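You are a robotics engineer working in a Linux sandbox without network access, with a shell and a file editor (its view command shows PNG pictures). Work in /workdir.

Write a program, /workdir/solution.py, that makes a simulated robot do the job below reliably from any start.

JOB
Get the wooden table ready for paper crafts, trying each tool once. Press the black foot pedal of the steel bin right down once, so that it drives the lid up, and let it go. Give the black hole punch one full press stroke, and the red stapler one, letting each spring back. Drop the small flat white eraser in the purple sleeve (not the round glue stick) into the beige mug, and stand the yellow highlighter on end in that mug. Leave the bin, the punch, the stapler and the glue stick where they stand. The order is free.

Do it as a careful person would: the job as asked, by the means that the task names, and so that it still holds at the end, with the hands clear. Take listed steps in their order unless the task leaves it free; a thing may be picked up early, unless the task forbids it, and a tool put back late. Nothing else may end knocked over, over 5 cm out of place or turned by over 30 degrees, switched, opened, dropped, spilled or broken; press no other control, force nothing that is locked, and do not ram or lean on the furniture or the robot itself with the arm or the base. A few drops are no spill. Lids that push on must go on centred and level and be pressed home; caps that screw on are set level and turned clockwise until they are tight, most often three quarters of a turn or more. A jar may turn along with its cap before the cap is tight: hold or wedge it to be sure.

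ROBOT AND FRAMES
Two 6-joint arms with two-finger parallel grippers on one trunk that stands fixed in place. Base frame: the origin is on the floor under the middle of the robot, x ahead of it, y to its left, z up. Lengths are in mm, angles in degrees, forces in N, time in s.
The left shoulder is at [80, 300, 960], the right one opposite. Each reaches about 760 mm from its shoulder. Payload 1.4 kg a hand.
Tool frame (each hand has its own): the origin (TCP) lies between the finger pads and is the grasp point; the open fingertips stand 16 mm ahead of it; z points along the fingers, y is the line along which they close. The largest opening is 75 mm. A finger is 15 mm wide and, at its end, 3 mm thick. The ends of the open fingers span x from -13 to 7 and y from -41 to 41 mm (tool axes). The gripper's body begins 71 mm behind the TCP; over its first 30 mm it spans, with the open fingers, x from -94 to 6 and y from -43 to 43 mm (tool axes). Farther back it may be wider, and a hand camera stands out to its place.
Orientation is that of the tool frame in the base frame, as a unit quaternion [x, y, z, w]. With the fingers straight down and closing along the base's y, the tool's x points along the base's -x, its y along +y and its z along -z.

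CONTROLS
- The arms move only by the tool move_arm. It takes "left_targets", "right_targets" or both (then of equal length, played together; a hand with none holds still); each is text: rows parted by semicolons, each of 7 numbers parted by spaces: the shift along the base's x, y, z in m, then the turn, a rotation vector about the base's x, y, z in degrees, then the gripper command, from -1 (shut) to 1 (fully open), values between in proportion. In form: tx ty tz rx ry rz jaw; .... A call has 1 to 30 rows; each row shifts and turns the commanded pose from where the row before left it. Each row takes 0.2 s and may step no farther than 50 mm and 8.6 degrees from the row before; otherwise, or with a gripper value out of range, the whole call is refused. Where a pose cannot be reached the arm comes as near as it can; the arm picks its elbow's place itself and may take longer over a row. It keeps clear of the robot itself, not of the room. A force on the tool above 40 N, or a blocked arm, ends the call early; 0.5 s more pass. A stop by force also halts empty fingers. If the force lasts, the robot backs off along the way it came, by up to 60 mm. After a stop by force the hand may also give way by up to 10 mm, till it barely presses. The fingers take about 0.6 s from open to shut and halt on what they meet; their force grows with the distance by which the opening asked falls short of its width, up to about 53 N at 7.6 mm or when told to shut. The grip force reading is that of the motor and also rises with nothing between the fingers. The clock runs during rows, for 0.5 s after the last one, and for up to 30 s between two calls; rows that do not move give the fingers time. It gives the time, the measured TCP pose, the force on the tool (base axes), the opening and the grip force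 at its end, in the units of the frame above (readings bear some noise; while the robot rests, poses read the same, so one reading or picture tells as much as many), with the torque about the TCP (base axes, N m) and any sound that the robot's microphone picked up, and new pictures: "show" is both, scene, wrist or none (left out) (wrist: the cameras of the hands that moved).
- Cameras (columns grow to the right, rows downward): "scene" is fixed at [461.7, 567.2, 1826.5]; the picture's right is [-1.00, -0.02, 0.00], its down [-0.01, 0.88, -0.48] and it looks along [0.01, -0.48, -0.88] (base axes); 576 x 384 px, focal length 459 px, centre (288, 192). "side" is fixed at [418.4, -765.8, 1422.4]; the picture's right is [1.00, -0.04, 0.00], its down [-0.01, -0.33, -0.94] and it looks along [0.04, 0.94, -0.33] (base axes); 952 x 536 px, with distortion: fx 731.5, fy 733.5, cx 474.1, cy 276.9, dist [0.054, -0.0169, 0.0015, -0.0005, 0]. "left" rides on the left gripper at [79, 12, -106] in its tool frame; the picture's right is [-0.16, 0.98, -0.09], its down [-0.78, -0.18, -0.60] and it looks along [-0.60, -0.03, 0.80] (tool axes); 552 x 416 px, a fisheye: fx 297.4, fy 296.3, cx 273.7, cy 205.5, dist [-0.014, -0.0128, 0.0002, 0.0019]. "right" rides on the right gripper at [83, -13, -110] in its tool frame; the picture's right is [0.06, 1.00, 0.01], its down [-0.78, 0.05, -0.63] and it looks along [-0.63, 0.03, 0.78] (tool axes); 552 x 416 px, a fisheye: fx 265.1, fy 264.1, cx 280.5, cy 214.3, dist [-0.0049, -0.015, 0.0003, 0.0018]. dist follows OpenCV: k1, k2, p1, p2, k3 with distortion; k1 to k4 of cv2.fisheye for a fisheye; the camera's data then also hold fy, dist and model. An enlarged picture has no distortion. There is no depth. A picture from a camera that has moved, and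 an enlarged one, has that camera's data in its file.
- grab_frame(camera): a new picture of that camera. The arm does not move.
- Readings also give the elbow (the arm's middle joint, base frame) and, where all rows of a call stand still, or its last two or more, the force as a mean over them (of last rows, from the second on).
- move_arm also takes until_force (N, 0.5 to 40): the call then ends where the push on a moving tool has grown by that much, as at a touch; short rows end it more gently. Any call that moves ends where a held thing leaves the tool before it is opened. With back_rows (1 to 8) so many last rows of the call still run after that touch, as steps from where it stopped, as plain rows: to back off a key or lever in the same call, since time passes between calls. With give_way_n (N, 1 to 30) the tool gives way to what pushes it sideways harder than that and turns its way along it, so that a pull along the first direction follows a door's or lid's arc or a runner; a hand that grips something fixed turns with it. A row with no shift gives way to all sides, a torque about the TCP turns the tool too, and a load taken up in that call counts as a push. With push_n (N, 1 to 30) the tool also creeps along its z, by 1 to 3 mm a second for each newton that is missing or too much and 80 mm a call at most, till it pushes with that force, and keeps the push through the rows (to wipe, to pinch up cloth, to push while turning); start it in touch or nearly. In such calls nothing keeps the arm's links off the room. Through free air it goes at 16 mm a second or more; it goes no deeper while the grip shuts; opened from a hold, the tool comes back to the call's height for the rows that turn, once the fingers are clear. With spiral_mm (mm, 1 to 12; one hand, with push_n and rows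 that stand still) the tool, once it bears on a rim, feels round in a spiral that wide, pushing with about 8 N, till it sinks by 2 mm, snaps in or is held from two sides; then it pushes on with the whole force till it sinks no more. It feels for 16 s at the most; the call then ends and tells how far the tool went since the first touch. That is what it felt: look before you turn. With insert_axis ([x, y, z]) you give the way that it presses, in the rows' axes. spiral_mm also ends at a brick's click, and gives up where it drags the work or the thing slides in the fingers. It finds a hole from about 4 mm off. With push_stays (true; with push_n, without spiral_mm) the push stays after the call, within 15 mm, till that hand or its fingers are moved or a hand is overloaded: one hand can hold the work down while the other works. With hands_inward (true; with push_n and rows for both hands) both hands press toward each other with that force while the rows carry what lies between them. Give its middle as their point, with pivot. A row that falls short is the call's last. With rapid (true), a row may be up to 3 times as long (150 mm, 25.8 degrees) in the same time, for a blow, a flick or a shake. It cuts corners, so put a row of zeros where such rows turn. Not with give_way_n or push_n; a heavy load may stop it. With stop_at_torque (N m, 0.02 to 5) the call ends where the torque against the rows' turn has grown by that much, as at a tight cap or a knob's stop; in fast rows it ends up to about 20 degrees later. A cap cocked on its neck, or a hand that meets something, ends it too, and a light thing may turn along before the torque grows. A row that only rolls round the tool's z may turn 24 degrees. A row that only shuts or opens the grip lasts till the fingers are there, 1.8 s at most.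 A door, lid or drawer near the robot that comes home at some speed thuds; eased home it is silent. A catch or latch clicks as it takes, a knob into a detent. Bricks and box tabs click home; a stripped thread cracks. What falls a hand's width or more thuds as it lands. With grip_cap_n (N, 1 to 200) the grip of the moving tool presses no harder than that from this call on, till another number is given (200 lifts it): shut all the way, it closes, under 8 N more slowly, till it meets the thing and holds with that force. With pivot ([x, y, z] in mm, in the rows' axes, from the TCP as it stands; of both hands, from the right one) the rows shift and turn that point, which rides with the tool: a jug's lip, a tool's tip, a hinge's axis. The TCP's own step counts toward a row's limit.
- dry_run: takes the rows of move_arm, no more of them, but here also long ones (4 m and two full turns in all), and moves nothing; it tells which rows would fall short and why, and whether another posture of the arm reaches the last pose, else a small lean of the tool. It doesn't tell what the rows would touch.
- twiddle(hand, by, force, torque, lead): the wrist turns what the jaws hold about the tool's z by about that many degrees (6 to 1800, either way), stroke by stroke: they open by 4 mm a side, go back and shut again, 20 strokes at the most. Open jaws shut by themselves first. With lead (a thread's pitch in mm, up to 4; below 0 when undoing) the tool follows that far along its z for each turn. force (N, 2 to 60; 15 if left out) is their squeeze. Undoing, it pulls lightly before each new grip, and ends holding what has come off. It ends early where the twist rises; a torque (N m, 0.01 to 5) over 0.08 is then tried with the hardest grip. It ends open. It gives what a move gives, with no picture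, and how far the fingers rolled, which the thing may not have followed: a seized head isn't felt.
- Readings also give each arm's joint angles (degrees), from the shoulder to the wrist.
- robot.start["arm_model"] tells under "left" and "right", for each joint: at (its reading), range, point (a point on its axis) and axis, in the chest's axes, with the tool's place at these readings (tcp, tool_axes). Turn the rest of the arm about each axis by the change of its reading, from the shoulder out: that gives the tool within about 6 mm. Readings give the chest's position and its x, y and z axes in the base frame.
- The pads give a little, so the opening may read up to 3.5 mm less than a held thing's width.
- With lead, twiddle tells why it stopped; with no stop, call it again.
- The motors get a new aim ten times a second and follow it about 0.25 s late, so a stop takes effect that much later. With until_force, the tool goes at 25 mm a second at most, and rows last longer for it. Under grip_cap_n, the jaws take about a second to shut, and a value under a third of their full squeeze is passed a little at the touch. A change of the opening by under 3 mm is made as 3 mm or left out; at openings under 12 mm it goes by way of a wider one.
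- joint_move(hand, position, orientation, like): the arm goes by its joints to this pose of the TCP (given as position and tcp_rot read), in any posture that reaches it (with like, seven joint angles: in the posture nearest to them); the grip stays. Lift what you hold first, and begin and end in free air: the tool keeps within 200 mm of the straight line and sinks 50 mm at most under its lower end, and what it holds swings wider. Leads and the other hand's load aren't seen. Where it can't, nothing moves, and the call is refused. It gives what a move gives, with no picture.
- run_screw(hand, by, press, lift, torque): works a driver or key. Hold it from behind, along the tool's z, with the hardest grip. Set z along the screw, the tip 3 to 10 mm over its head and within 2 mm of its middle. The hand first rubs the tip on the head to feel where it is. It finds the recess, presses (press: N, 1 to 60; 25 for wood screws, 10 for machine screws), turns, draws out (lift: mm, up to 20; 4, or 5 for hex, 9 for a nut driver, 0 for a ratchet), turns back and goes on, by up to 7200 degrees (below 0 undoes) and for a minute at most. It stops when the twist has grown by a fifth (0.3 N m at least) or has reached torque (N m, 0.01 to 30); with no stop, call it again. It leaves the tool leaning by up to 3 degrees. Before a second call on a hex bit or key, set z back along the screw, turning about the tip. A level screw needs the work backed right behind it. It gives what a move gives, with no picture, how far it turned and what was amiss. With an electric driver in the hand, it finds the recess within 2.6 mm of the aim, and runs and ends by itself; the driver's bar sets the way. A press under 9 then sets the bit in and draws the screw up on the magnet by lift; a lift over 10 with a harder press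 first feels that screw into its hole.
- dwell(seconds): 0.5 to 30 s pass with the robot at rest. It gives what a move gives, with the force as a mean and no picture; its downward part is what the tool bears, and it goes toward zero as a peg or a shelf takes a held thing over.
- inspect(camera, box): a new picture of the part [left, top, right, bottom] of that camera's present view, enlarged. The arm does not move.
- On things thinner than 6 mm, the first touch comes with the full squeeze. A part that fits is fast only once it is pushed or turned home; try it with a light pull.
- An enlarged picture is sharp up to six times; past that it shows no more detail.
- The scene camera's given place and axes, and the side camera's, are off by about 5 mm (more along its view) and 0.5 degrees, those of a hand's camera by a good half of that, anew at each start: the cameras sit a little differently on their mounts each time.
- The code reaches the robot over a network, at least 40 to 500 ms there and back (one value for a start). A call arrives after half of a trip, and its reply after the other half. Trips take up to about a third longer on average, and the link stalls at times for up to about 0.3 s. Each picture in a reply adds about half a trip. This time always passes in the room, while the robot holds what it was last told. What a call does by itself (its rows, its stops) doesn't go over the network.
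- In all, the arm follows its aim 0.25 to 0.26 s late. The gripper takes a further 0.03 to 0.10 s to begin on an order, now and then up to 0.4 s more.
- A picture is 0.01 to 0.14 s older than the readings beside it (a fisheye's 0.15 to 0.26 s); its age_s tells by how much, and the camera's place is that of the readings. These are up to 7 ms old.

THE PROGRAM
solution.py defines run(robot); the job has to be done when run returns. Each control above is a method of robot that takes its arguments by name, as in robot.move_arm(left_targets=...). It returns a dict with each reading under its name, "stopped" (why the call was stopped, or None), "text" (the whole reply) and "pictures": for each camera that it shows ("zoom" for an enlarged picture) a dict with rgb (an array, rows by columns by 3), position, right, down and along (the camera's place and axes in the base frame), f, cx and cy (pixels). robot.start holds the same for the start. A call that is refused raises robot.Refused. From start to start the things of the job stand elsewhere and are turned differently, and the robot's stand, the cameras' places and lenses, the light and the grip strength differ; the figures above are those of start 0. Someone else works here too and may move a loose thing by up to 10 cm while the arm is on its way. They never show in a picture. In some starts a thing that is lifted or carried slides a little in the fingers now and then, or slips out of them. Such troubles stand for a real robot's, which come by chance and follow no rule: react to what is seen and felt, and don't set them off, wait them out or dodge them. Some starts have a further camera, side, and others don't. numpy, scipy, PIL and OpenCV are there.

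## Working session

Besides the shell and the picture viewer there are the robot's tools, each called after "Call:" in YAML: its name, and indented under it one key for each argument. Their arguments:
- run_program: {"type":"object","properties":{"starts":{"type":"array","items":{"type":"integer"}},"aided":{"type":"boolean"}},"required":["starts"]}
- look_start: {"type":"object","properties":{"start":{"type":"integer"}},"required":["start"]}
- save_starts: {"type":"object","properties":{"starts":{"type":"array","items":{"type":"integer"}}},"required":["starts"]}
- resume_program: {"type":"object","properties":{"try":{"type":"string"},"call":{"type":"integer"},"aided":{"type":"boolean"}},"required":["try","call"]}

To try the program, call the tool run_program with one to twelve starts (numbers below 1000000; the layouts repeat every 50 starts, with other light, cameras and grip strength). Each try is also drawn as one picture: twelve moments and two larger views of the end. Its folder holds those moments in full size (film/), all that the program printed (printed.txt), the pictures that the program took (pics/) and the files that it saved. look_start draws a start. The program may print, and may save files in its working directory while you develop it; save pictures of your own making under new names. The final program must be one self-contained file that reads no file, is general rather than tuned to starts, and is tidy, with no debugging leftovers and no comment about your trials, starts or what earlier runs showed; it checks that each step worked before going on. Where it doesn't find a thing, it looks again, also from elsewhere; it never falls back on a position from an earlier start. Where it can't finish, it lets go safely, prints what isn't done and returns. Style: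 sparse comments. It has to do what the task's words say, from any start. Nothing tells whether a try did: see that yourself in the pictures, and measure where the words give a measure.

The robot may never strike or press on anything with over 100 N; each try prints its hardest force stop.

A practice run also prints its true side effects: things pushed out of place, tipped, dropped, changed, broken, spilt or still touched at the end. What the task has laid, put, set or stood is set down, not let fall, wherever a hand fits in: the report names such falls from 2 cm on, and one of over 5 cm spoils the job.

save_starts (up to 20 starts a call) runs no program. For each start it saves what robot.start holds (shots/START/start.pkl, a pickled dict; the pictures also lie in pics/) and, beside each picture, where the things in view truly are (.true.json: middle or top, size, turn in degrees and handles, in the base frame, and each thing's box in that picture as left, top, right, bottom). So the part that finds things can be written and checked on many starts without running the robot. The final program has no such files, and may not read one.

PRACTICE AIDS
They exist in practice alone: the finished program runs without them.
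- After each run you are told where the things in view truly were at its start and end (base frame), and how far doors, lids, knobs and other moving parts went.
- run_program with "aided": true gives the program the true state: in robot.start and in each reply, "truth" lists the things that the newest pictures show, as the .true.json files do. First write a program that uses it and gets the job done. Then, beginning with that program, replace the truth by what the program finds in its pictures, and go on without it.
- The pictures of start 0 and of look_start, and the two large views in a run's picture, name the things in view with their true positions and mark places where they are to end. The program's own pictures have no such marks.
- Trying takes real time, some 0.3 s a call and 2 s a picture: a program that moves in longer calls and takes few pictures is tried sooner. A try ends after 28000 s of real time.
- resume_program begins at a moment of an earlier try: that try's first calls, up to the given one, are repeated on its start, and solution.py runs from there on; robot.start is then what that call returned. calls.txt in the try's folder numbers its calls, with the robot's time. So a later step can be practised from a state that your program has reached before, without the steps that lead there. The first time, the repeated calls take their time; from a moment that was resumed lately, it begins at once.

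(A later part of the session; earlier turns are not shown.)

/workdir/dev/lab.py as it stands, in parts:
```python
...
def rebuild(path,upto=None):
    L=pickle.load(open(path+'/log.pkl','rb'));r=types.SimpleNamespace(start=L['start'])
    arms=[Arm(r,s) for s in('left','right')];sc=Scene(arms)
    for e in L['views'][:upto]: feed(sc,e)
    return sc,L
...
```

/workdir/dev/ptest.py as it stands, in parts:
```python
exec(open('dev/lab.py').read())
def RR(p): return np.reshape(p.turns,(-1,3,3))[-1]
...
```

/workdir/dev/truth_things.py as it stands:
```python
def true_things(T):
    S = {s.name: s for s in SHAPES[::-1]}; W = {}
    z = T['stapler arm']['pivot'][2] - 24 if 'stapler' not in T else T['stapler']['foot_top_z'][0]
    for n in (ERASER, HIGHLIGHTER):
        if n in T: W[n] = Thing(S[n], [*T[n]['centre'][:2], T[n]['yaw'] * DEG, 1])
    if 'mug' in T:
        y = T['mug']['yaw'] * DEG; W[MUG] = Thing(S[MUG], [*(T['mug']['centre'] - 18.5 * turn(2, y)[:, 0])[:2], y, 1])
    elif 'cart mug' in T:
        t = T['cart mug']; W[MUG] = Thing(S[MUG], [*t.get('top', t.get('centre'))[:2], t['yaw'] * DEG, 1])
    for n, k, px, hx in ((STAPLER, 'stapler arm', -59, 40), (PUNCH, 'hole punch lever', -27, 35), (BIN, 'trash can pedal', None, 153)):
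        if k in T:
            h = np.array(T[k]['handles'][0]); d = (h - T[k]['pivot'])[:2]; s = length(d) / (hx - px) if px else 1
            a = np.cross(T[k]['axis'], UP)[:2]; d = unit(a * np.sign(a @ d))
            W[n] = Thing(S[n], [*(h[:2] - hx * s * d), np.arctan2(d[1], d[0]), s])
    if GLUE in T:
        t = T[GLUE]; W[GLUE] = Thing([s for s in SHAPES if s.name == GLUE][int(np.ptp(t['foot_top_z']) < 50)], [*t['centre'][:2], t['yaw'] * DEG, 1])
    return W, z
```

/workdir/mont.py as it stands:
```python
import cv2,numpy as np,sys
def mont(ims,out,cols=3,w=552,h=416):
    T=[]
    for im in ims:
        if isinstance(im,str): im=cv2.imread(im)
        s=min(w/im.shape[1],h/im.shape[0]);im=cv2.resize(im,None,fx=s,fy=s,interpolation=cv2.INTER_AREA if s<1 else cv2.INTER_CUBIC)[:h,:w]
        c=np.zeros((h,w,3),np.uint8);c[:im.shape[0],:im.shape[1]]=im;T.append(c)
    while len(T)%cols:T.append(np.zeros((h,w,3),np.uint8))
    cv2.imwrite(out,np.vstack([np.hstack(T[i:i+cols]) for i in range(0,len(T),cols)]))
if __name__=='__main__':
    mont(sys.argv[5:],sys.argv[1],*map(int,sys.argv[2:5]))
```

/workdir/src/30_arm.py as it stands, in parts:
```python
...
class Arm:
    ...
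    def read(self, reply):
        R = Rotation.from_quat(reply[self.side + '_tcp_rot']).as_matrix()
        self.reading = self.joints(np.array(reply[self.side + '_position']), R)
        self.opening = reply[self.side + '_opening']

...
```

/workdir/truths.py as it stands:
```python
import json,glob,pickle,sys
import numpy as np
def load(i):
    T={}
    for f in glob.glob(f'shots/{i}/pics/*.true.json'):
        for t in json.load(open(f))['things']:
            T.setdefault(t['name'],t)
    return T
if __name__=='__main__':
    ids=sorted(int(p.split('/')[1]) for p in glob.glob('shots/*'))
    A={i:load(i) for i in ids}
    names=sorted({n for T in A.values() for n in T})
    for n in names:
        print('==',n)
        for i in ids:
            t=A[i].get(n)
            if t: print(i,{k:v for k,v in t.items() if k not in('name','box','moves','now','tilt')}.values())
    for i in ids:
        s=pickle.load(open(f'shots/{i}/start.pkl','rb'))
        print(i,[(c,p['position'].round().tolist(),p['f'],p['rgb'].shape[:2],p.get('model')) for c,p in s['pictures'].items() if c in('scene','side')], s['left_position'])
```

View /workdir/runs/010_start14/film.png

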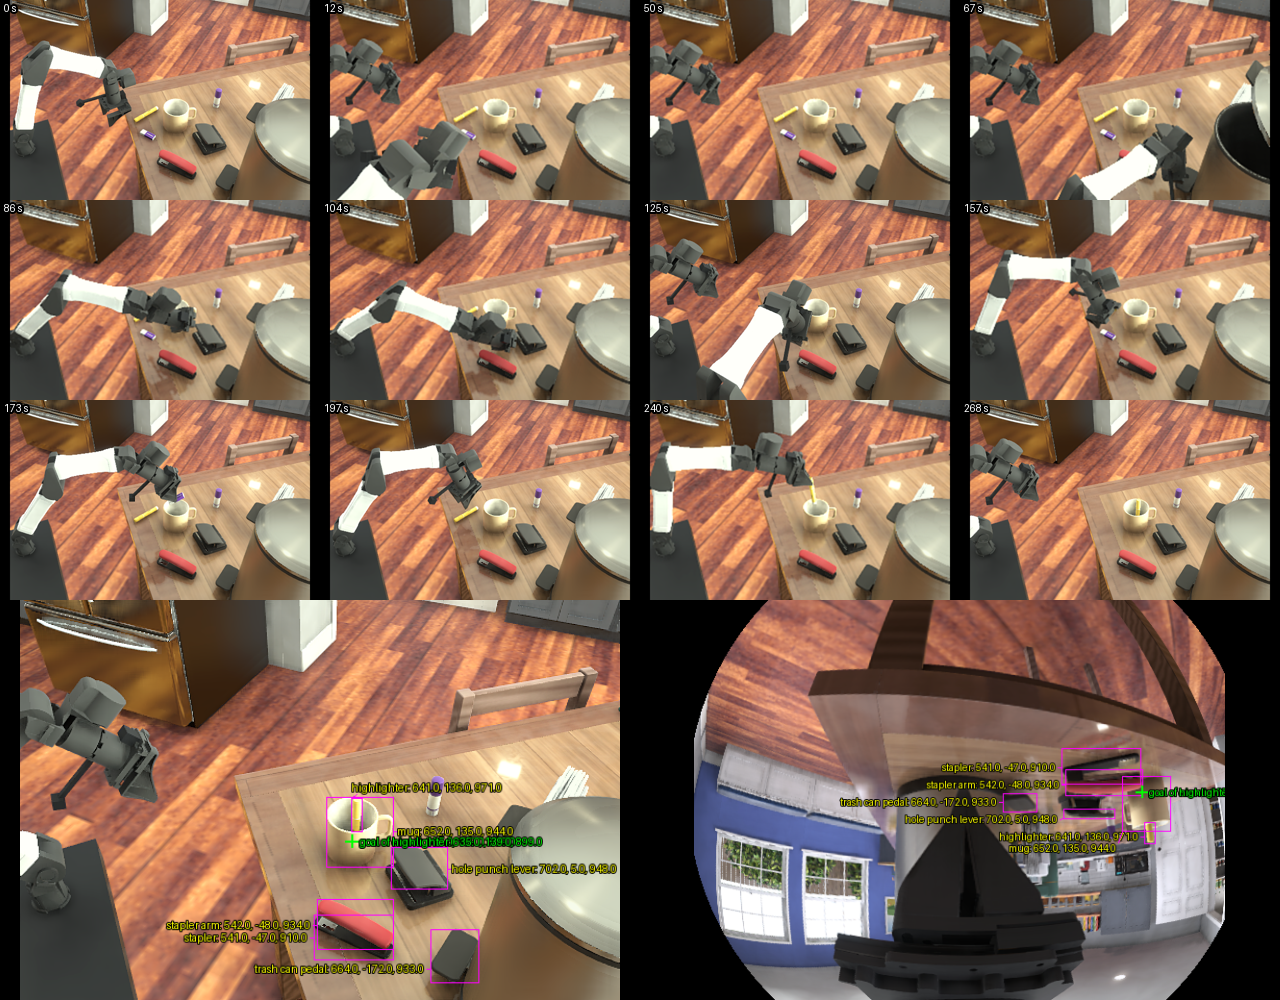

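```bash
cd /workdir; cat > dev/sec.py <<'EOF'
import sys,re
key=sys.argv[1]
for p in sys.argv[2:]:
    on=False;print('==',p)
    for l in open(p+'/notes.txt'):
        if '] plan ' in l: on=key in l
        if on and ('] plan' in l or '  at ' in l or 'TROUBLE' in l or 'truth' in l): print(re.sub(r' +',' ',l.rstrip().replace('open 0.0 ',''))[:150])
EOF
python3 dev/sec.py punch runs/010_start{0,2,3,4}; tail -n 3 runs/010_start1/calls.txt
```

```text
== runs/010_start0
[47|11] plan hole punch left cost 66 tilt 46 bank 27 None True [-21.7 53.2 39.7 43. 14. 25.9]
[48|11] at [ 0.6 2.4 21.1] rot 0 lag 0 aimz -7 [-10.4, 3.5, -2.3] -0.0 F=0
[49|11] at [-6.1 -2.4 6.5] rot 2 lag 2 aimz -7 [6.0, -3.3, 3.5] -0.0 F=0
[50|11] at [-3.1 -1.8 6.1] rot 2 lag 2 aimz -6 [9.1, -4.2, 4.4] -0.0 F=0
[51|11] at [-0.1 -0.3 6.8] rot 2 lag 2 aimz -7 [9.2, -4.1, 4.2] -0.0 F=0
[52|11] at [-2.7 -1.8 5.4] rot 3 lag 3 aimz -14 [8.1, -4.2, 4.4] -0.0 F=0
[53|11] at [-0.8 -0.5 5.5] rot 4 lag 4 aimz -16 [7.7, -4.5, 3.8] -0.0 F=0
[54|11] at [6.3 2.7 2.3] rot 2 lag 9 aimz -48 [-7.8, 2.3, 3.0] 3.5 F=6
[55|11] at [10.3 1. -4.6] rot 3 lag 13 aimz -64 [-6.6, 1.8, 4.8] 8.4 F=8
[56|11] at [ 14.3 -0.6 -12.5] rot 3 lag 17 aimz -80 [6.5, -2.8, 12.2] 13.3 F=11
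[57|11] at [ 15.4 -0.3 -17.8] rot 3 lag 20 aimz -97 [3.0, -2.2, 15.4] 16.0 F=14
[58|11] at [ 15.1 0.6 -19.6] rot 2 lag 24 aimz -115 [1.3, -1.7, 17.6] 16.0 F=16
[59|11] at [ 16. 1.2 -22.5] rot 2 lag 27 aimz -128 [-2.8, 0.5, 18.9] 16.0 F=18
[60|11] at [ 15.9 1.9 -24.6] rot 2 lag 31 aimz -143 [-6.0, 1.5, 20.0] 16.0 F=21
[61|11] at [ 16.1 1.6 -24.7] rot 2 lag 31 aimz -142 [-5.9, 1.7, 20.3] 16.0 F=26
[62|11] at [ 15.8 1.8 -24.6] rot 2 lag 31 aimz -143 [-5.5, 0.8, 19.5] 16.0 F=0
[63|11] at [14.4 15.7 49.7] rot 0 lag 0 aimz 5 [7.5, -1.9, 3.1] -0.0 F=0
== runs/010_start2
[50|11] plan hole punch left cost 59 tilt 41 bank 8 None True [-20.6 48.8 43.3 48.5 12.2 -2.7]
[51|11] at [ 2.6 2.4 18.8] rot 0 lag 0 aimz -5 [-9.0, 3.0, -2.7] -0.0 F=0
[52|11] at [-1.7 -0.3 9. ] rot 0 lag 0 aimz -7 [5.7, -2.3, 3.3] -0.0 F=0
[53|11] at [-5.8 -1.4 7. ] rot 1 lag 1 aimz -5 [0.6, -0.9, 0.1] -0.0 F=0
[54|11] at [-3.2 -0.9 7.7] rot 2 lag 2 aimz -6 [9.5, -4.2, 3.8] -0.0 F=0
[55|11] at [-0.9 -0.4 8.4] rot 2 lag 2 aimz -6 [8.2, -5.1, 3.8] -0.0 F=0
[56|11] at [-4.4 -2.1 6.6] rot 4 lag 4 aimz -15 [10.2, -5.3, 6.1] -0.0 F=0
[57|11] at [-1.4 -1. 6.9] rot 4 lag 4 aimz -17 [9.5, -3.6, 5.6] -0.0 F=0
[58|11] at [-1.1 -0.8 7.2] rot 5 lag 5 aimz -17 [11.1, -4.9, 5.1] -0.0 F=0
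[59|11] at [6.7 2.4 3.9] rot 1 lag 9 aimz -42 [1.4, -1.1, 6.7] 3.3 F=6
[60|11] at [ 9.6 2.6 -3.1] rot 3 lag 13 aimz -55 [-5.1, 1.3, 5.4] 8.3 F=8
[61|11] at [12.1 3. -9.2] rot 3 lag 16 aimz -71 [-7.8, 1.4, 8.1] 11.6 F=11
[62|11] at [ 13.5 3.8 -15. ] rot 3 lag 19 aimz -84 [-3.0, 1.0, 12.3] 16.0 F=14
[63|11] at [ 13.7 3.9 -17. ] rot 2 lag 22 aimz -99 [0.7, -1.2, 18.3] 16.0 F=16
[64|11] at [ 14.3 4.5 -18.7] rot 2 lag 25 aimz -111 [-3.8, -0.1, 18.7] 16.0 F=18
[65|11] at [ 14.6 5. -20.5] rot 2 lag 28 aimz -122 [-1.0, -0.8, 21.1] 16.0 F=21
[66|11] at [ 15.1 5.1 -26.9] rot 2 lag 31 aimz -128 [-5.3, 1.8, 21.2] 16.0 F=24
[67|11] at [ 15.1 5.2 -27.3] rot 2 lag 31 aimz -128 [-5.1, 0.8, 20.5] 16.0 F=26
[68|11] at [ 15.1 5.2 -27.1] rot 2 lag 31 aimz -128 [-4.9, 0.4, 22.5] 16.0 F=0
[69|11] at [18.6 12.6 46. ] rot 1 lag 1 aimz 10 [7.3, -1.4, 1.3] -0.0 F=0
== runs/010_start3
[47|11] plan hole punch left cost 76 tilt 56 bank -6 None True [-14.4 56. 40.5 28.8 -12.7 2. ]
[48|11] at [-2.6 -3. 17.7] rot 0 lag 0 aimz -4 [-13.5, 4.5, -3.7] -0.0 F=0
[49|11] at [-0.5 2.8 17.1] rot 1 lag 1 aimz -14 [-0.2, 0.2, 2.3] -0.0 F=0
[50|11] at [-1.6 4.8 7.5] rot 1 lag 1 aimz -4 [9.1, -1.8, 2.9] -0.0 F=0
[51|11] at [-0.5 -0.1 7.4] rot 1 lag 1 aimz -4 [1.4, -0.6, 1.4] -0.0 F=0
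[52|11] at [-1.4 3. 5.9] rot 3 lag 3 aimz -12 [-0.3, 0.4, 0.8] -0.0 F=0
[53|11] at [-0.8 0.8 6.5] rot 3 lag 3 aimz -15 [10.9, -2.5, 3.2] -0.0 F=0
[54|11] at [ 4.2 -3.7 2.9] rot 1 lag 10 aimz -57 [2.5, 0.0, 6.0] 2.3 F=6
[55|11] at [ 7.1 -1.2 -3.5] rot 2 lag 15 aimz -77 [9.9, -0.3, 9.1] 7.0 F=8
[56|11] at [14.1 -1.3 -9.3] rot 2 lag 19 aimz -99 [3.6, 1.0, 11.1] 10.2 F=11
[57|11] at [ 16.7 -2.2 -14.9] rot 3 lag 23 aimz -120 [2.9, 0.0, 13.3] 13.5 F=14
[58|11] at [ 15.9 -1.7 -19.9] rot 2 lag 28 aimz -139 [-2.6, 0.9, 13.8] 16.0 F=16
[59|11] at [ 12.8 -3. -24.3] rot 2 lag 32 aimz -157 [-2.6, 0.9, 16.7] 16.0 F=18
[60|11] at [ 10.4 -0.6 -24.2] rot 1 lag 33 aimz -157 [1.2, -0.4, 18.5] 16.0 F=26
[61|11] at [ 10.4 -0.6 -24.2] rot 1 lag 33 aimz -157 [-3.0, -0.3, 17.3] 16.0 F=0
[62|11] truth hole punch [717.0, 123.0, 908.0] -> [720.0, 128.0, 908.0] -33.0 0
[62|11] at [ 0.8 -28.7 43.9] rot 1 lag 1 aimz 6 [10.5, -2.8, 3.7] -0.0 F=0
== runs/010_start4
[74|22] plan hole punch right cost 56 tilt 35 bank -24 None True [ 23.1 42.7 49.7 52.6 -2.1 -42. ]
[75|22] at [ 2.7 1.4 20.9] rot 1 lag 1 aimz -7 [-0.5, 0.4, 1.9] -0.0 F=0
[76|22] at [-0.8 -0.3 6.1] rot 1 lag 1 aimz -6 [0.4, 0.6, 2.1] -0.0 F=0
[77|22] at [-10.4 0.8 2. ] rot 3 lag 3 aimz -10 [7.2, 3.0, 4.4] -0.0 F=0
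[78|22] at [-8.2 2.6 2.4] rot 4 lag 4 aimz -12 [7.9, 2.6, 4.7] 0.0 F=0
[79|22] at [-3.9 2.9 3. ] rot 4 lag 4 aimz -13 [9.9, 5.2, 5.8] 0.3 F=0
[80|22] at [-0.6 1.1 3.5] rot 4 lag 4 aimz -14 [6.3, 1.6, 4.2] 0.4 F=0
[81|22] at [15. 0.8 -6.6] rot 4 lag 7 aimz -32 [0.1, 0.3, 6.3] 5.0 F=6
[82|22] at [ 19.5 0.6 -18.7] rot 5 lag 9 aimz -44 [4.1, 1.6, 10.7] 13.1 F=8
[83|22] at [ 20.7 0.3 -23.9] rot 3 lag 12 aimz -61 [1.8, 1.7, 13.6] 16.0 F=11
[84|22] at [ 21. -0.8 -25. ] rot 3 lag 15 aimz -78 [-5.5, -2.0, 14.5] 16.0 F=14
[85|22] at [ 22.5 -0.2 -26.1] rot 3 lag 18 aimz -91 [-5.7, -2.4, 16.3] 16.0 F=16
[86|22] at [ 23.8 -0.7 -28.6] rot 3 lag 22 aimz -101 [-0.6, -0.3, 21.2] 16.0 F=18
[87|22] at [ 24.6 -1.4 -32.7] rot 4 lag 25 aimz -110 [-5.5, -1.0, 21.8] 16.0 F=21
[88|22] at [ 25.1 -0.8 -35.5] rot 4 lag 28 aimz -121 [-0.9, 0.5, 26.0] 16.0 F=24
[91|22] at [18.1 -2.3 46.1] rot 1 lag 1 aimz 13 [-2.3, -0.8, -4.0] -0.0 F=26
60 122.7 s move_arm
61 124.2 s move_arm
62 126.8 s move_arm
```

```bash
cd /workdir; cat > dev/pics.py <<'EOF'
exec(open('dev/lab.py').read())
# usage: pics.py out cols w h run:idx,idx ...
ims=[]
for a in sys.argv[5:]:
    p,ix=a.split(':');L=pickle.load(open('runs/'+p+'/log.pkl','rb'))
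    if ix=='?': print(p,[(i,v[0][:2]+('z' if 'dist' not in v[1] and v[1]['f']>900 else '')) for i,v in enumerate(L['views'])]);continue
    for i in map(int,ix.split(',')):
        im=cv2.imdecode(L['views'][i][1]['rgb'],1)[...,::-1];w,h=int(sys.argv[3]),int(sys.argv[4]);k=min(w/im.shape[1],h/im.shape[0])
        im=cv2.resize(im,None,fx=k,fy=k,interpolation=cv2.INTER_AREA if k<1 else cv2.INTER_CUBIC)[:h,:w];c=np.zeros((h,w,3),np.uint8);c[:im.shape[0],:im.shape[1]]=im
        cv2.putText(c,f'{p}:{i}',(3,14),0,.45,(0,255,255),1);ims.append(c)
if ims:
    n=int(sys.argv[2]);ims+=[ims[0]*0]*(-len(ims)%n)
    cv2.imwrite('view/'+sys.argv[1]+'.png',np.vstack([np.hstack(ims[i:i+n]) for i in range(0,len(ims),n)]))
EOF
python3 dev/pics.py a 1 1 1 010_start14:? 010_start3:? 010_start2:? | tr -d "' "; python3 dev/sec.py 'plan bin' runs/010_start{1,2,3,4} | grep -E 'F=(1[4-9]|2)|plan' | cut -c1-120
```

```text
010_start14[(0,sc),(1,si),(2,ri),(3,ri),(4,ri),(5,le),(6,le),(7,ri),(8,sc),(9,le),(10,sc),(11,ri),(12,sc),(13,le),(14,sc),(15,le),(16,sc),(17,scz),(18,siz),(19,le),(20,scz),(21,siz),(22,le),(23,sc),(24,le),(25,sc),(26,si),(27,le),(28,sc),(29,le),(30,sc),(31,si),(32,scz),(33,siz),(34,le),(35,scz),(36,siz)]
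010_start3[(0,sc),(1,si),(2,ri),(3,ri),(4,ri),(5,le),(6,le),(7,ri),(8,sc),(9,le),(10,sc),(11,le),(12,sc),(13,le),(14,sc),(15,le),(16,sc),(17,scz),(18,siz),(19,le),(20,scz),(21,siz),(22,le),(23,sc),(24,le),(25,sc),(26,scz),(27,siz),(28,le),(29,scz),(30,siz)]
010_start2[(0,sc),(1,si),(2,ri),(3,ri),(4,le),(5,le),(6,le),(7,le),(8,sc),(9,le),(10,sc),(11,le),(12,sc),(13,le),(14,sc),(15,le),(16,sc),(17,scz),(18,siz),(19,le),(20,scz),(21,siz),(22,le),(23,sc),(24,le),(25,sc),(26,si),(27,le),(28,sc),(29,le),(30,sc),(31,si),(32,scz),(33,siz),(34,le),(35,scz),(36,siz)]
[28|10] plan bin right cost 71 tilt 40 bank -40 None True [ 2.7 54.9 38.9 46.2 -3.1 -86.3]
[38|10] at [ 4. -1.8 -10.3] rot 1 lag 22 aimz -113 [-1.1, 0.1, 12.2] 0.1 1.1 F=14
[39|10] at [ 3.6 -2.8 -17.8] rot 1 lag 26 aimz -124 [0.7, -0.4, 14.2] 1.6 16.8 F=16
[40|10] at [ 3.6 -3.6 -40.8] rot 3 lag 29 aimz -124 [7.1, -0.7, 15.5] 6.5 16.8 F=18
[41|10] at [ 4.6 -4. -44.5] rot 1 lag 34 aimz -157 [-4.7, 0.2, 19.7] 6.5 16.8 F=21
[42|10] at [ 5.4 -2.6 -44.6] rot 1 lag 34 aimz -157 [-5.6, 0.4, 20.3] 6.5 16.8 F=26
[27|9] plan bin left cost 67 tilt 52 bank 52 None True [-50.1 57.9 43.5 40.3 38.7 48.2]
[39|9] at [0.7 2.1 1.2] rot 1 lag 17 aimz -97 [0.8, -3.5, 14.7] 0.0 0.4 F=14
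[40|9] at [ 1.5 2.8 -1.9] rot 1 lag 19 aimz -112 [1.7, -1.5, 15.4] 0.5 5.6 F=16
[41|9] at [ 1.4 2.7 -17.2] rot 2 lag 22 aimz -116 [1.2, -1.9, 15.4] 4.0 5.6 F=18
[42|9] at [ 1.8 4.5 -31. ] rot 2 lag 25 aimz -132 [1.1, -2.4, 18.4] 6.5 5.6 F=21
[43|9] at [ 1.8 4.8 -33.5] rot 2 lag 29 aimz -157 [2.0, -2.5, 24.5] 6.5 5.6 F=24
[44|9] at [ 2.4 5.6 -40.1] rot 2 lag 32 aimz -167 [-4.3, 5.6, 24.8] 6.5 5.6 F=26
[27|9] plan bin right cost 56 tilt 25 bank -24 None True [ 21.8 49.3 46.8 59. -2.2 -100.3]
[35|9] at [1.4 0.5 1. ] rot 1 lag 18 aimz -84 [1.5, 0.5, 14.1] 0.0 0.0 F=14
[36|9] at [ 2.2 -0.3 -4.4] rot 1 lag 21 aimz -93 [-4.4, -1.4, 12.2] 1.1 11.1 F=16
[37|9] at [ 2.1 -0.7 -16.6] rot 1 lag 24 aimz -98 [1.2, -0.7, 13.5] 3.8 39.7 F=18
[38|9] at [ 3.2 -1.4 -31.7] rot 1 lag 27 aimz -107 [4.8, 0.7, 17.6] 6.5 39.7 F=21
[39|9] at [ 3.7 -1.9 -33.4] rot 1 lag 31 aimz -130 [2.7, 0.3, 22.8] 6.5 39.7 F=24
[40|9] at [ 3.8 -1.1 -37.3] rot 1 lag 31 aimz -126 [-4.5, -2.4, 20.5] 6.5 39.7 F=26
[55|20] plan bin right cost 41 tilt 27 bank -20 None True [ 15.1 38.4 59.2 58.6 -12.8 -23.8]
[63|20] at [ 2.6 0.5 -1.9] rot 1 lag 12 aimz -57 [-4.7, -0.1, 11.6] 0.1 1.1 F=14
[64|20] at [ 3.3 0.5 -5.9] rot 1 lag 15 aimz -63 [2.7, 1.5, 15.3] 1.0 10.2 F=16
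[65|20] at [ 3.4 1.4 -15.2] rot 2 lag 16 aimz -67 [0.6, 0.4, 15.0] 3.0 31.1 F=18
[66|20] at [ 4.4 0.3 -30.9] rot 2 lag 18 aimz -69 [3.9, 0.2, 17.3] 6.5 31.1 F=21
[67|20] at [ 5. 2.3 -34. ] rot 1 lag 21 aimz -90 [0.9, 0.2, 23.6] 6.5 31.1 F=24
[68|20] at [ 5.6 2.3 -38.8] rot 2 lag 23 aimz -96 [1.9, 0.4, 26.7] 6.5 31.1 F=26
```

```bash
cd /workdir; python3 dev/pics.py a 4 400 300 010_start14:15,17,19,20,29,32,33,34 010_start3:19,24,28,29
```

```text
(no output)
```

View /workdir/view/a.png

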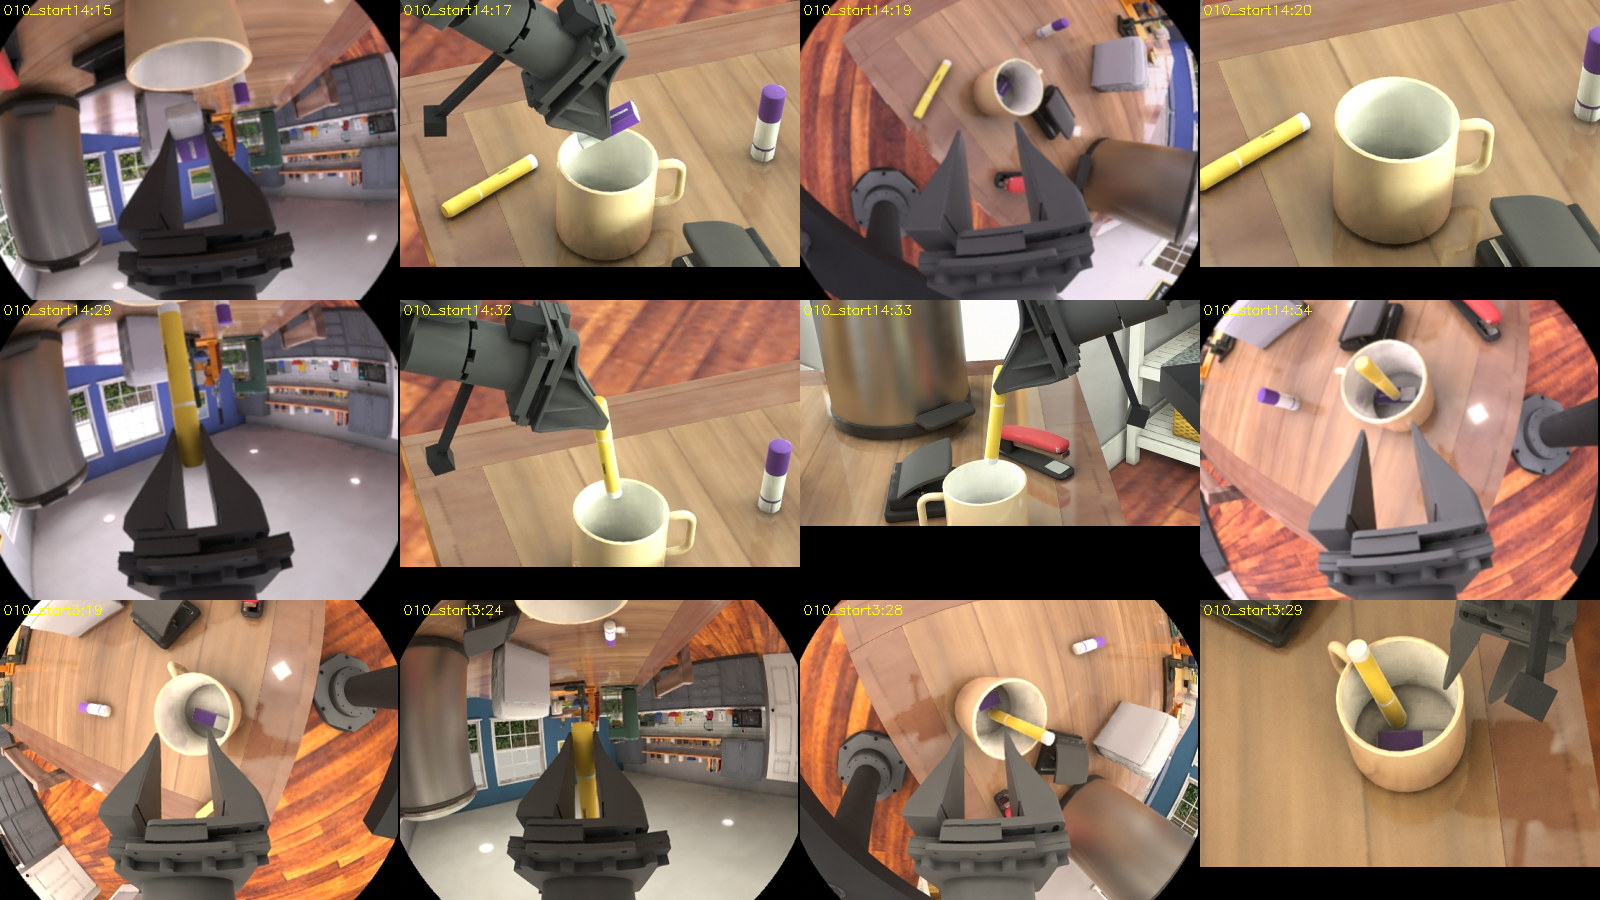

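```bash
cd /workdir; grep -E 'find|in place|plan|TROUBLE' runs/010_start4/notes.txt | cut -c1-170; python3 dev/sec.py 'plan mug' runs/010_start{2,3} | grep -vE 'eraser|open 2|open 3[78]'; python3 - <<'EOF'
import pickle
for i in (0,3):
    L=pickle.load(open(f'/workdir/runs/010_start{i}/log.pkl','rb'));T=L['truth']
    print({k:T['hole punch lever'][k] for k in ('pivot','handles','foot_top_z') if k in T['hole punch lever']},T['stapler']['foot_top_z'],T['highlighter'])
print(L['last']['text'][:900]); print([k for k in L['last']])
EOF
```

```text
[22|7] find stapler [ 446.6 -180.     1.2    1. ] err(2,3,11,0)
[22|7] find highlighter False 
[22|7] find eraser [396.7  44.9   4.    1. ] err(1,2,10,0)
[22|7] find mug [505.   42.    5.4   1. ] err(2,4,4,1)
[22|7] find hole punch [620.7 -96.9   3.6   1. ] err(0,5,3,-0)
[22|7] find bin [ 666.8 -327.6    2.4    1. ] err(1,8,4,0)
[28|10] find highlighter False 
[31|11] find highlighter False 
[34|12] find highlighter False 
[40|15] find highlighter False 
[43|16] find highlighter False 
[47|17] find highlighter False 
[51|18] find highlighter False 
[51|18] find glue stick [711.6  56.3   0.8   1. ] err(-1,5,0,-102)
[51|18] find napkin holder False 
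[55|20] in place bin True {'sta': 2, 'era': 2, 'mug': 1, 'hol': 0, 'bin': 2, 'glu': 1} err(4,8,2,1)
[55|20] plan bin right cost 41 tilt 27 bank -20 None True [ 15.1  38.4  59.2  58.6 -12.8 -23.8]
[74|22] in place hole punch True {'sta': 1, 'era': 2, 'mug': 1, 'hol': 1, 'bin': 0, 'glu': 1} err(1,6,2,-0)
[74|22] plan hole punch right cost 56 tilt 35 bank -24 None True [ 23.1  42.7  49.7  52.6  -2.1 -42. ]
[95|24] in place stapler True {'sta': 2, 'era': 2, 'mug': 2, 'hol': 0, 'bin': 2, 'glu': 1} err(3,4,3,1)
[95|24] plan stapler right cost 34 tilt 20 bank 0 None True [22.4 27.4 69.6 63.  -0.   0. ]
[114|26] in place eraser True {'sta': 2, 'era': 2, 'mug': 2, 'hol': 0, 'bin': 2, 'glu': 1} err(-0,5,2,1)
[114|26] plan eraser left cost 44 tilt 5 bank 5 0 True [-43.   28.9  81.2  64.9   0.3  87. ]
[124|29] find hole punch False 
[124|29] in place mug True {'sta': 2, 'mug': 3, 'bin': 1, 'glu': 3, 'hol': -1} err(0,7,-0,1)
[124|29] plan mug left cost 37 tilt 35 bank 0 0 True [-29.9  30.9  61.5  52.6  -0.1   0.1]
[135|34] find highlighter [590.4 151.3   5.9   1. ] err(-2,8,0,1)
[139|36] in place highlighter True {'sta': 1, 'mug': 1, 'bin': 1, 'glu': 2, 'hol': 0, 'hig': 1} err(-3,10,1,0)
[139|36] plan highlighter left cost 92 tilt 30 bank 0 -30 False [-14.9  46.6  54.9  48.7  -3.8   6.6]
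[153|39] find highlighter False 
[159|42] find highlighter False 
[163|43] find highlighter [411.4 -25.4   5.9   1. ] err(-2,7,1,1)
[168|45] in place highlighter True {'sta': 2, 'mug': 1, 'bin': 1, 'glu': 1, 'hol': 0, 'hig': 2} err(-1,7,1,1)
[168|45] plan highlighter right cost 17 tilt 30 bank 0 30 True [  59.2   26.9   94.9   52.3  -29.4 -102.1]
[177|47] in place mug True {'sta': 0, 'mug': 1, 'bin': 1, 'glu': 2, 'hol': 0} err(-1,9,1,1)
[177|47] plan mug right cost 4 tilt 55 bank 0 30 True [38.1 26.1 79.5 19.4  0.  -0. ]
== runs/010_start2
[103|17] plan mug left cost 32 tilt 25 bank 0 -20 True [-7.8 31.6 62. 61.4 -0. 0. ]
[148|32] plan mug left cost 4 tilt 55 bank 0 30 True [ -7.8 6.2 107.5 11.3 -0. 0. ]
[151|34] truth highlighter [535.0, 236.0, 1073.0] -> [534.0, 236.0, 972.0] 7.0 86
[151|34] at [-0.7 0.9 12.3] rot 1 lag 1 aimz 2 open 16.2 [5.3, 0.5, 2.0]
[152|34] truth highlighter [534.0, 236.0, 972.0] -> [544.0, 235.0, 971.0] 41.0 89
[152|34] at [ 5.3 -2.9 10.5] rot 2 lag 2 aimz -12 open 16.2 [-0.1, 1.2, 1.9]
[153|34] at [ 4.1 -2.1 10.1] rot 3 lag 3 aimz -16 open 16.2 [2.9, 1.1, 6.0]
[154|34] at [ 2.6 -1.2 10.6] rot 4 lag 4 aimz -16 open 16.2 [4.1, 0.3, 3.3]
[155|34] at [-0.2 -0.5 10.6] rot 4 lag 4 aimz -16 open 16.2 [4.5, 0.3, 4.2]
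[156|34] truth highlighter [539.0, 235.0, 971.0] -> [545.0, 239.0, 971.0] 54.0 87
[156|34] at [ 1.5 -1. 12.5] rot 4 lag 4 aimz -18 open 33.0 [1.7, -0.8, 0.5]
[157|34] truth highlighter [545.0, 239.0, 971.0] -> [550.0, 256.0, 967.0] 70.0 92
== runs/010_start3
[94|17] plan mug left cost 37 tilt 35 bank 0 0 True [-1.2 34.6 58.6 51.8 -0. 0. ]
[118|26] plan mug left cost 11 tilt 60 bank 0 20 True [ -1.2 15.9 100.3 3.8 -0. 0. ]
[121|28] truth highlighter [608.0, 289.0, 1163.0] -> [609.0, 287.0, 1051.0] 178.0 83
[121|28] at [-2.3 0.1 11.6] rot 1 lag 1 aimz 3 open 15.9 [5.8, 0.6, 2.0]
[122|28] truth highlighter [609.0, 287.0, 1051.0] -> [611.0, 286.0, 1045.0] 178.0 84
[122|28] at [0.1 0.7 4.7] rot 1 lag 1 aimz -6 open 15.9 [2.0, 0.3, 3.3]
[123|28] truth highlighter [611.0, 286.0, 1045.0] -> [610.0, 285.0, 1040.0] 178.0 83
[123|28] at [ 0. -0.2 -0.3] rot 0 lag 0 aimz -5 open 15.9 [-0.5, 1.1, 1.7]
[124|28] truth highlighter [610.0, 285.0, 1040.0] -> [612.0, 263.0, 956.0] 139.0 99
[124|28] at [ 0.2 0.2 -0.3] rot 1 lag 1 aimz -5 open 33.1 [-2.0, 1.1, 0.4]
{'pivot': [699.0, 77.0, 932.0], 'handles': [[663.0, 126.0, 967.0]]} [900.0, 933.0] {'name': 'highlighter', 'centre': [476.0, 362.0, 909.0], 'size': [122.0, 17.0, 17.0], 'yaw': -119.0, 'tilt': 0, 'foot_top_z': [900.0, 917.0]}
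{'pivot': [734.0, 151.0, 922.0], 'handles': [[701.0, 99.0, 958.0]]} [891.0, 921.0] {'name': 'highlighter', 'centre': [612.0, 263.0, 956.0], 'size': [122.0, 17.0, 17.0], 'yaw': 139.0, 'tilt': 99, 'foot_top_z': [894.0, 1018.0]}
clock: 207.4
left_position: [288.2, 300.6, 1046.4]
left_tcp_rot: [0.005, 0.94, 0.001, 0.342]
left_ft_force: [1.9, 1.3, 3.5]
left_wrist_torque: [-0.01, 0.1, -0.07]
left_opening: 33.1
left_finger_force: 0.0
left_joint angles: [-0.1, -34.8, 0.0, 119.6, 55.3, 89.9, -0.6]
left_elbow: [-70.9, 300.2, 1177.1]
right_position: [288.8, -298.3, 1046.3]
right_tcp_rot: [-0.001, 0.94, -0.001, 0.34]
right_ft_force: [1.4, 0.6, 2.4]
right_wrist_torque: [-0.06, 0.06, 0.0]
right_opening: 0.0
right_finger_force: 33.3
right_joint angles: [0.8, -34.6, 0.0, 119.5, 55.3, 90.6, 0.4]
right_elbow: [-70.1, -302.1, 1177.1]
left joints allow a turn about the tool's z of: [130.0, -130.0]
chest position: [0.0, 0.0, 960.0]
chest axes: [[1.0, 0.0, 0.0], [0.0, 1.0, 0.0], [0.0, 0.0, 1.0]]
['stopped', 'text', 'clock', 'left_position', 'left_tcp_rot', 'left_ft_force', 'left_wrist_torque', 'left_opening', 'left_finger_force', 'left_joint angles', 'left_elbow', 'right_position', 'right_tcp_rot', 'right_ft_force', 'right_wrist_torque', 'right_opening', 'right_finger_force', 'right_joint angles', 'right_elbow', "left joints allow a turn about the tool's z of", 'chest position', 'chest axes', 'truth', 'pictures']
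```

```bash
cd /workdir; grep -E -A7 'in place highl' runs/010_start3/notes.txt | cut -c1-170; grep -E 'truth highl|find highl' runs/010_start3/notes.txt | head -4; python3 dev/pics.py a 4 400 300 010_start4:0,1,4,5,6,7,8,9 010_start3:22,23,26,27
```

```text
[109|24] in place highlighter True {'sta': 2, 'hig': 2, 'mug': 2, 'hol': 1, 'bin': 2, 'glu': 2, 'nap': 2} err(-10,3,0,1)
[109|24] plan highlighter left cost 60 tilt 25 bank 15 20 True [  2.   23.1 100.7  35.8  14.4 108.1]
[110|24]       truth highlighter [539.0, 432.0, 899.0] -> [514.0, 348.0, 899.0] 62.0 0
[110|24]    at [-5.2  1.2 27.6] rot 1 lag 1 aimz -6 open 45.2 [-0.4, -0.9, 3.1] 
[111|24]    at [-1.2 -1.1  4.7] rot 1 lag 1 aimz -13 open 45.2 [-1.2, -1.4, 6.2] 
[112|24]    at [-1.  -1.1  4.3] rot 1 lag 1 aimz -17 open 45.2 [0.7, -2.8, 8.7] 
[113|24]    at [ 2.7 -2.1  1.1] rot 2 lag 2 aimz -14 open 15.9 [-2.4, -2.0, 3.1] 
[114|24]       truth highlighter [512.0, 351.0, 899.0] -> [495.0, 345.0, 947.0] 73.0 51
[22|7] find highlighter [534.4 427.5   1.1   1. ] err(-5,-5,3,0)
[110|24]       truth highlighter [539.0, 432.0, 899.0] -> [514.0, 348.0, 899.0] 62.0 0
[114|24]       truth highlighter [512.0, 351.0, 899.0] -> [495.0, 345.0, 947.0] 73.0 51
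[115|24]       truth highlighter [495.0, 345.0, 947.0] -> [608.0, 289.0, 1163.0] 178.0 83
```

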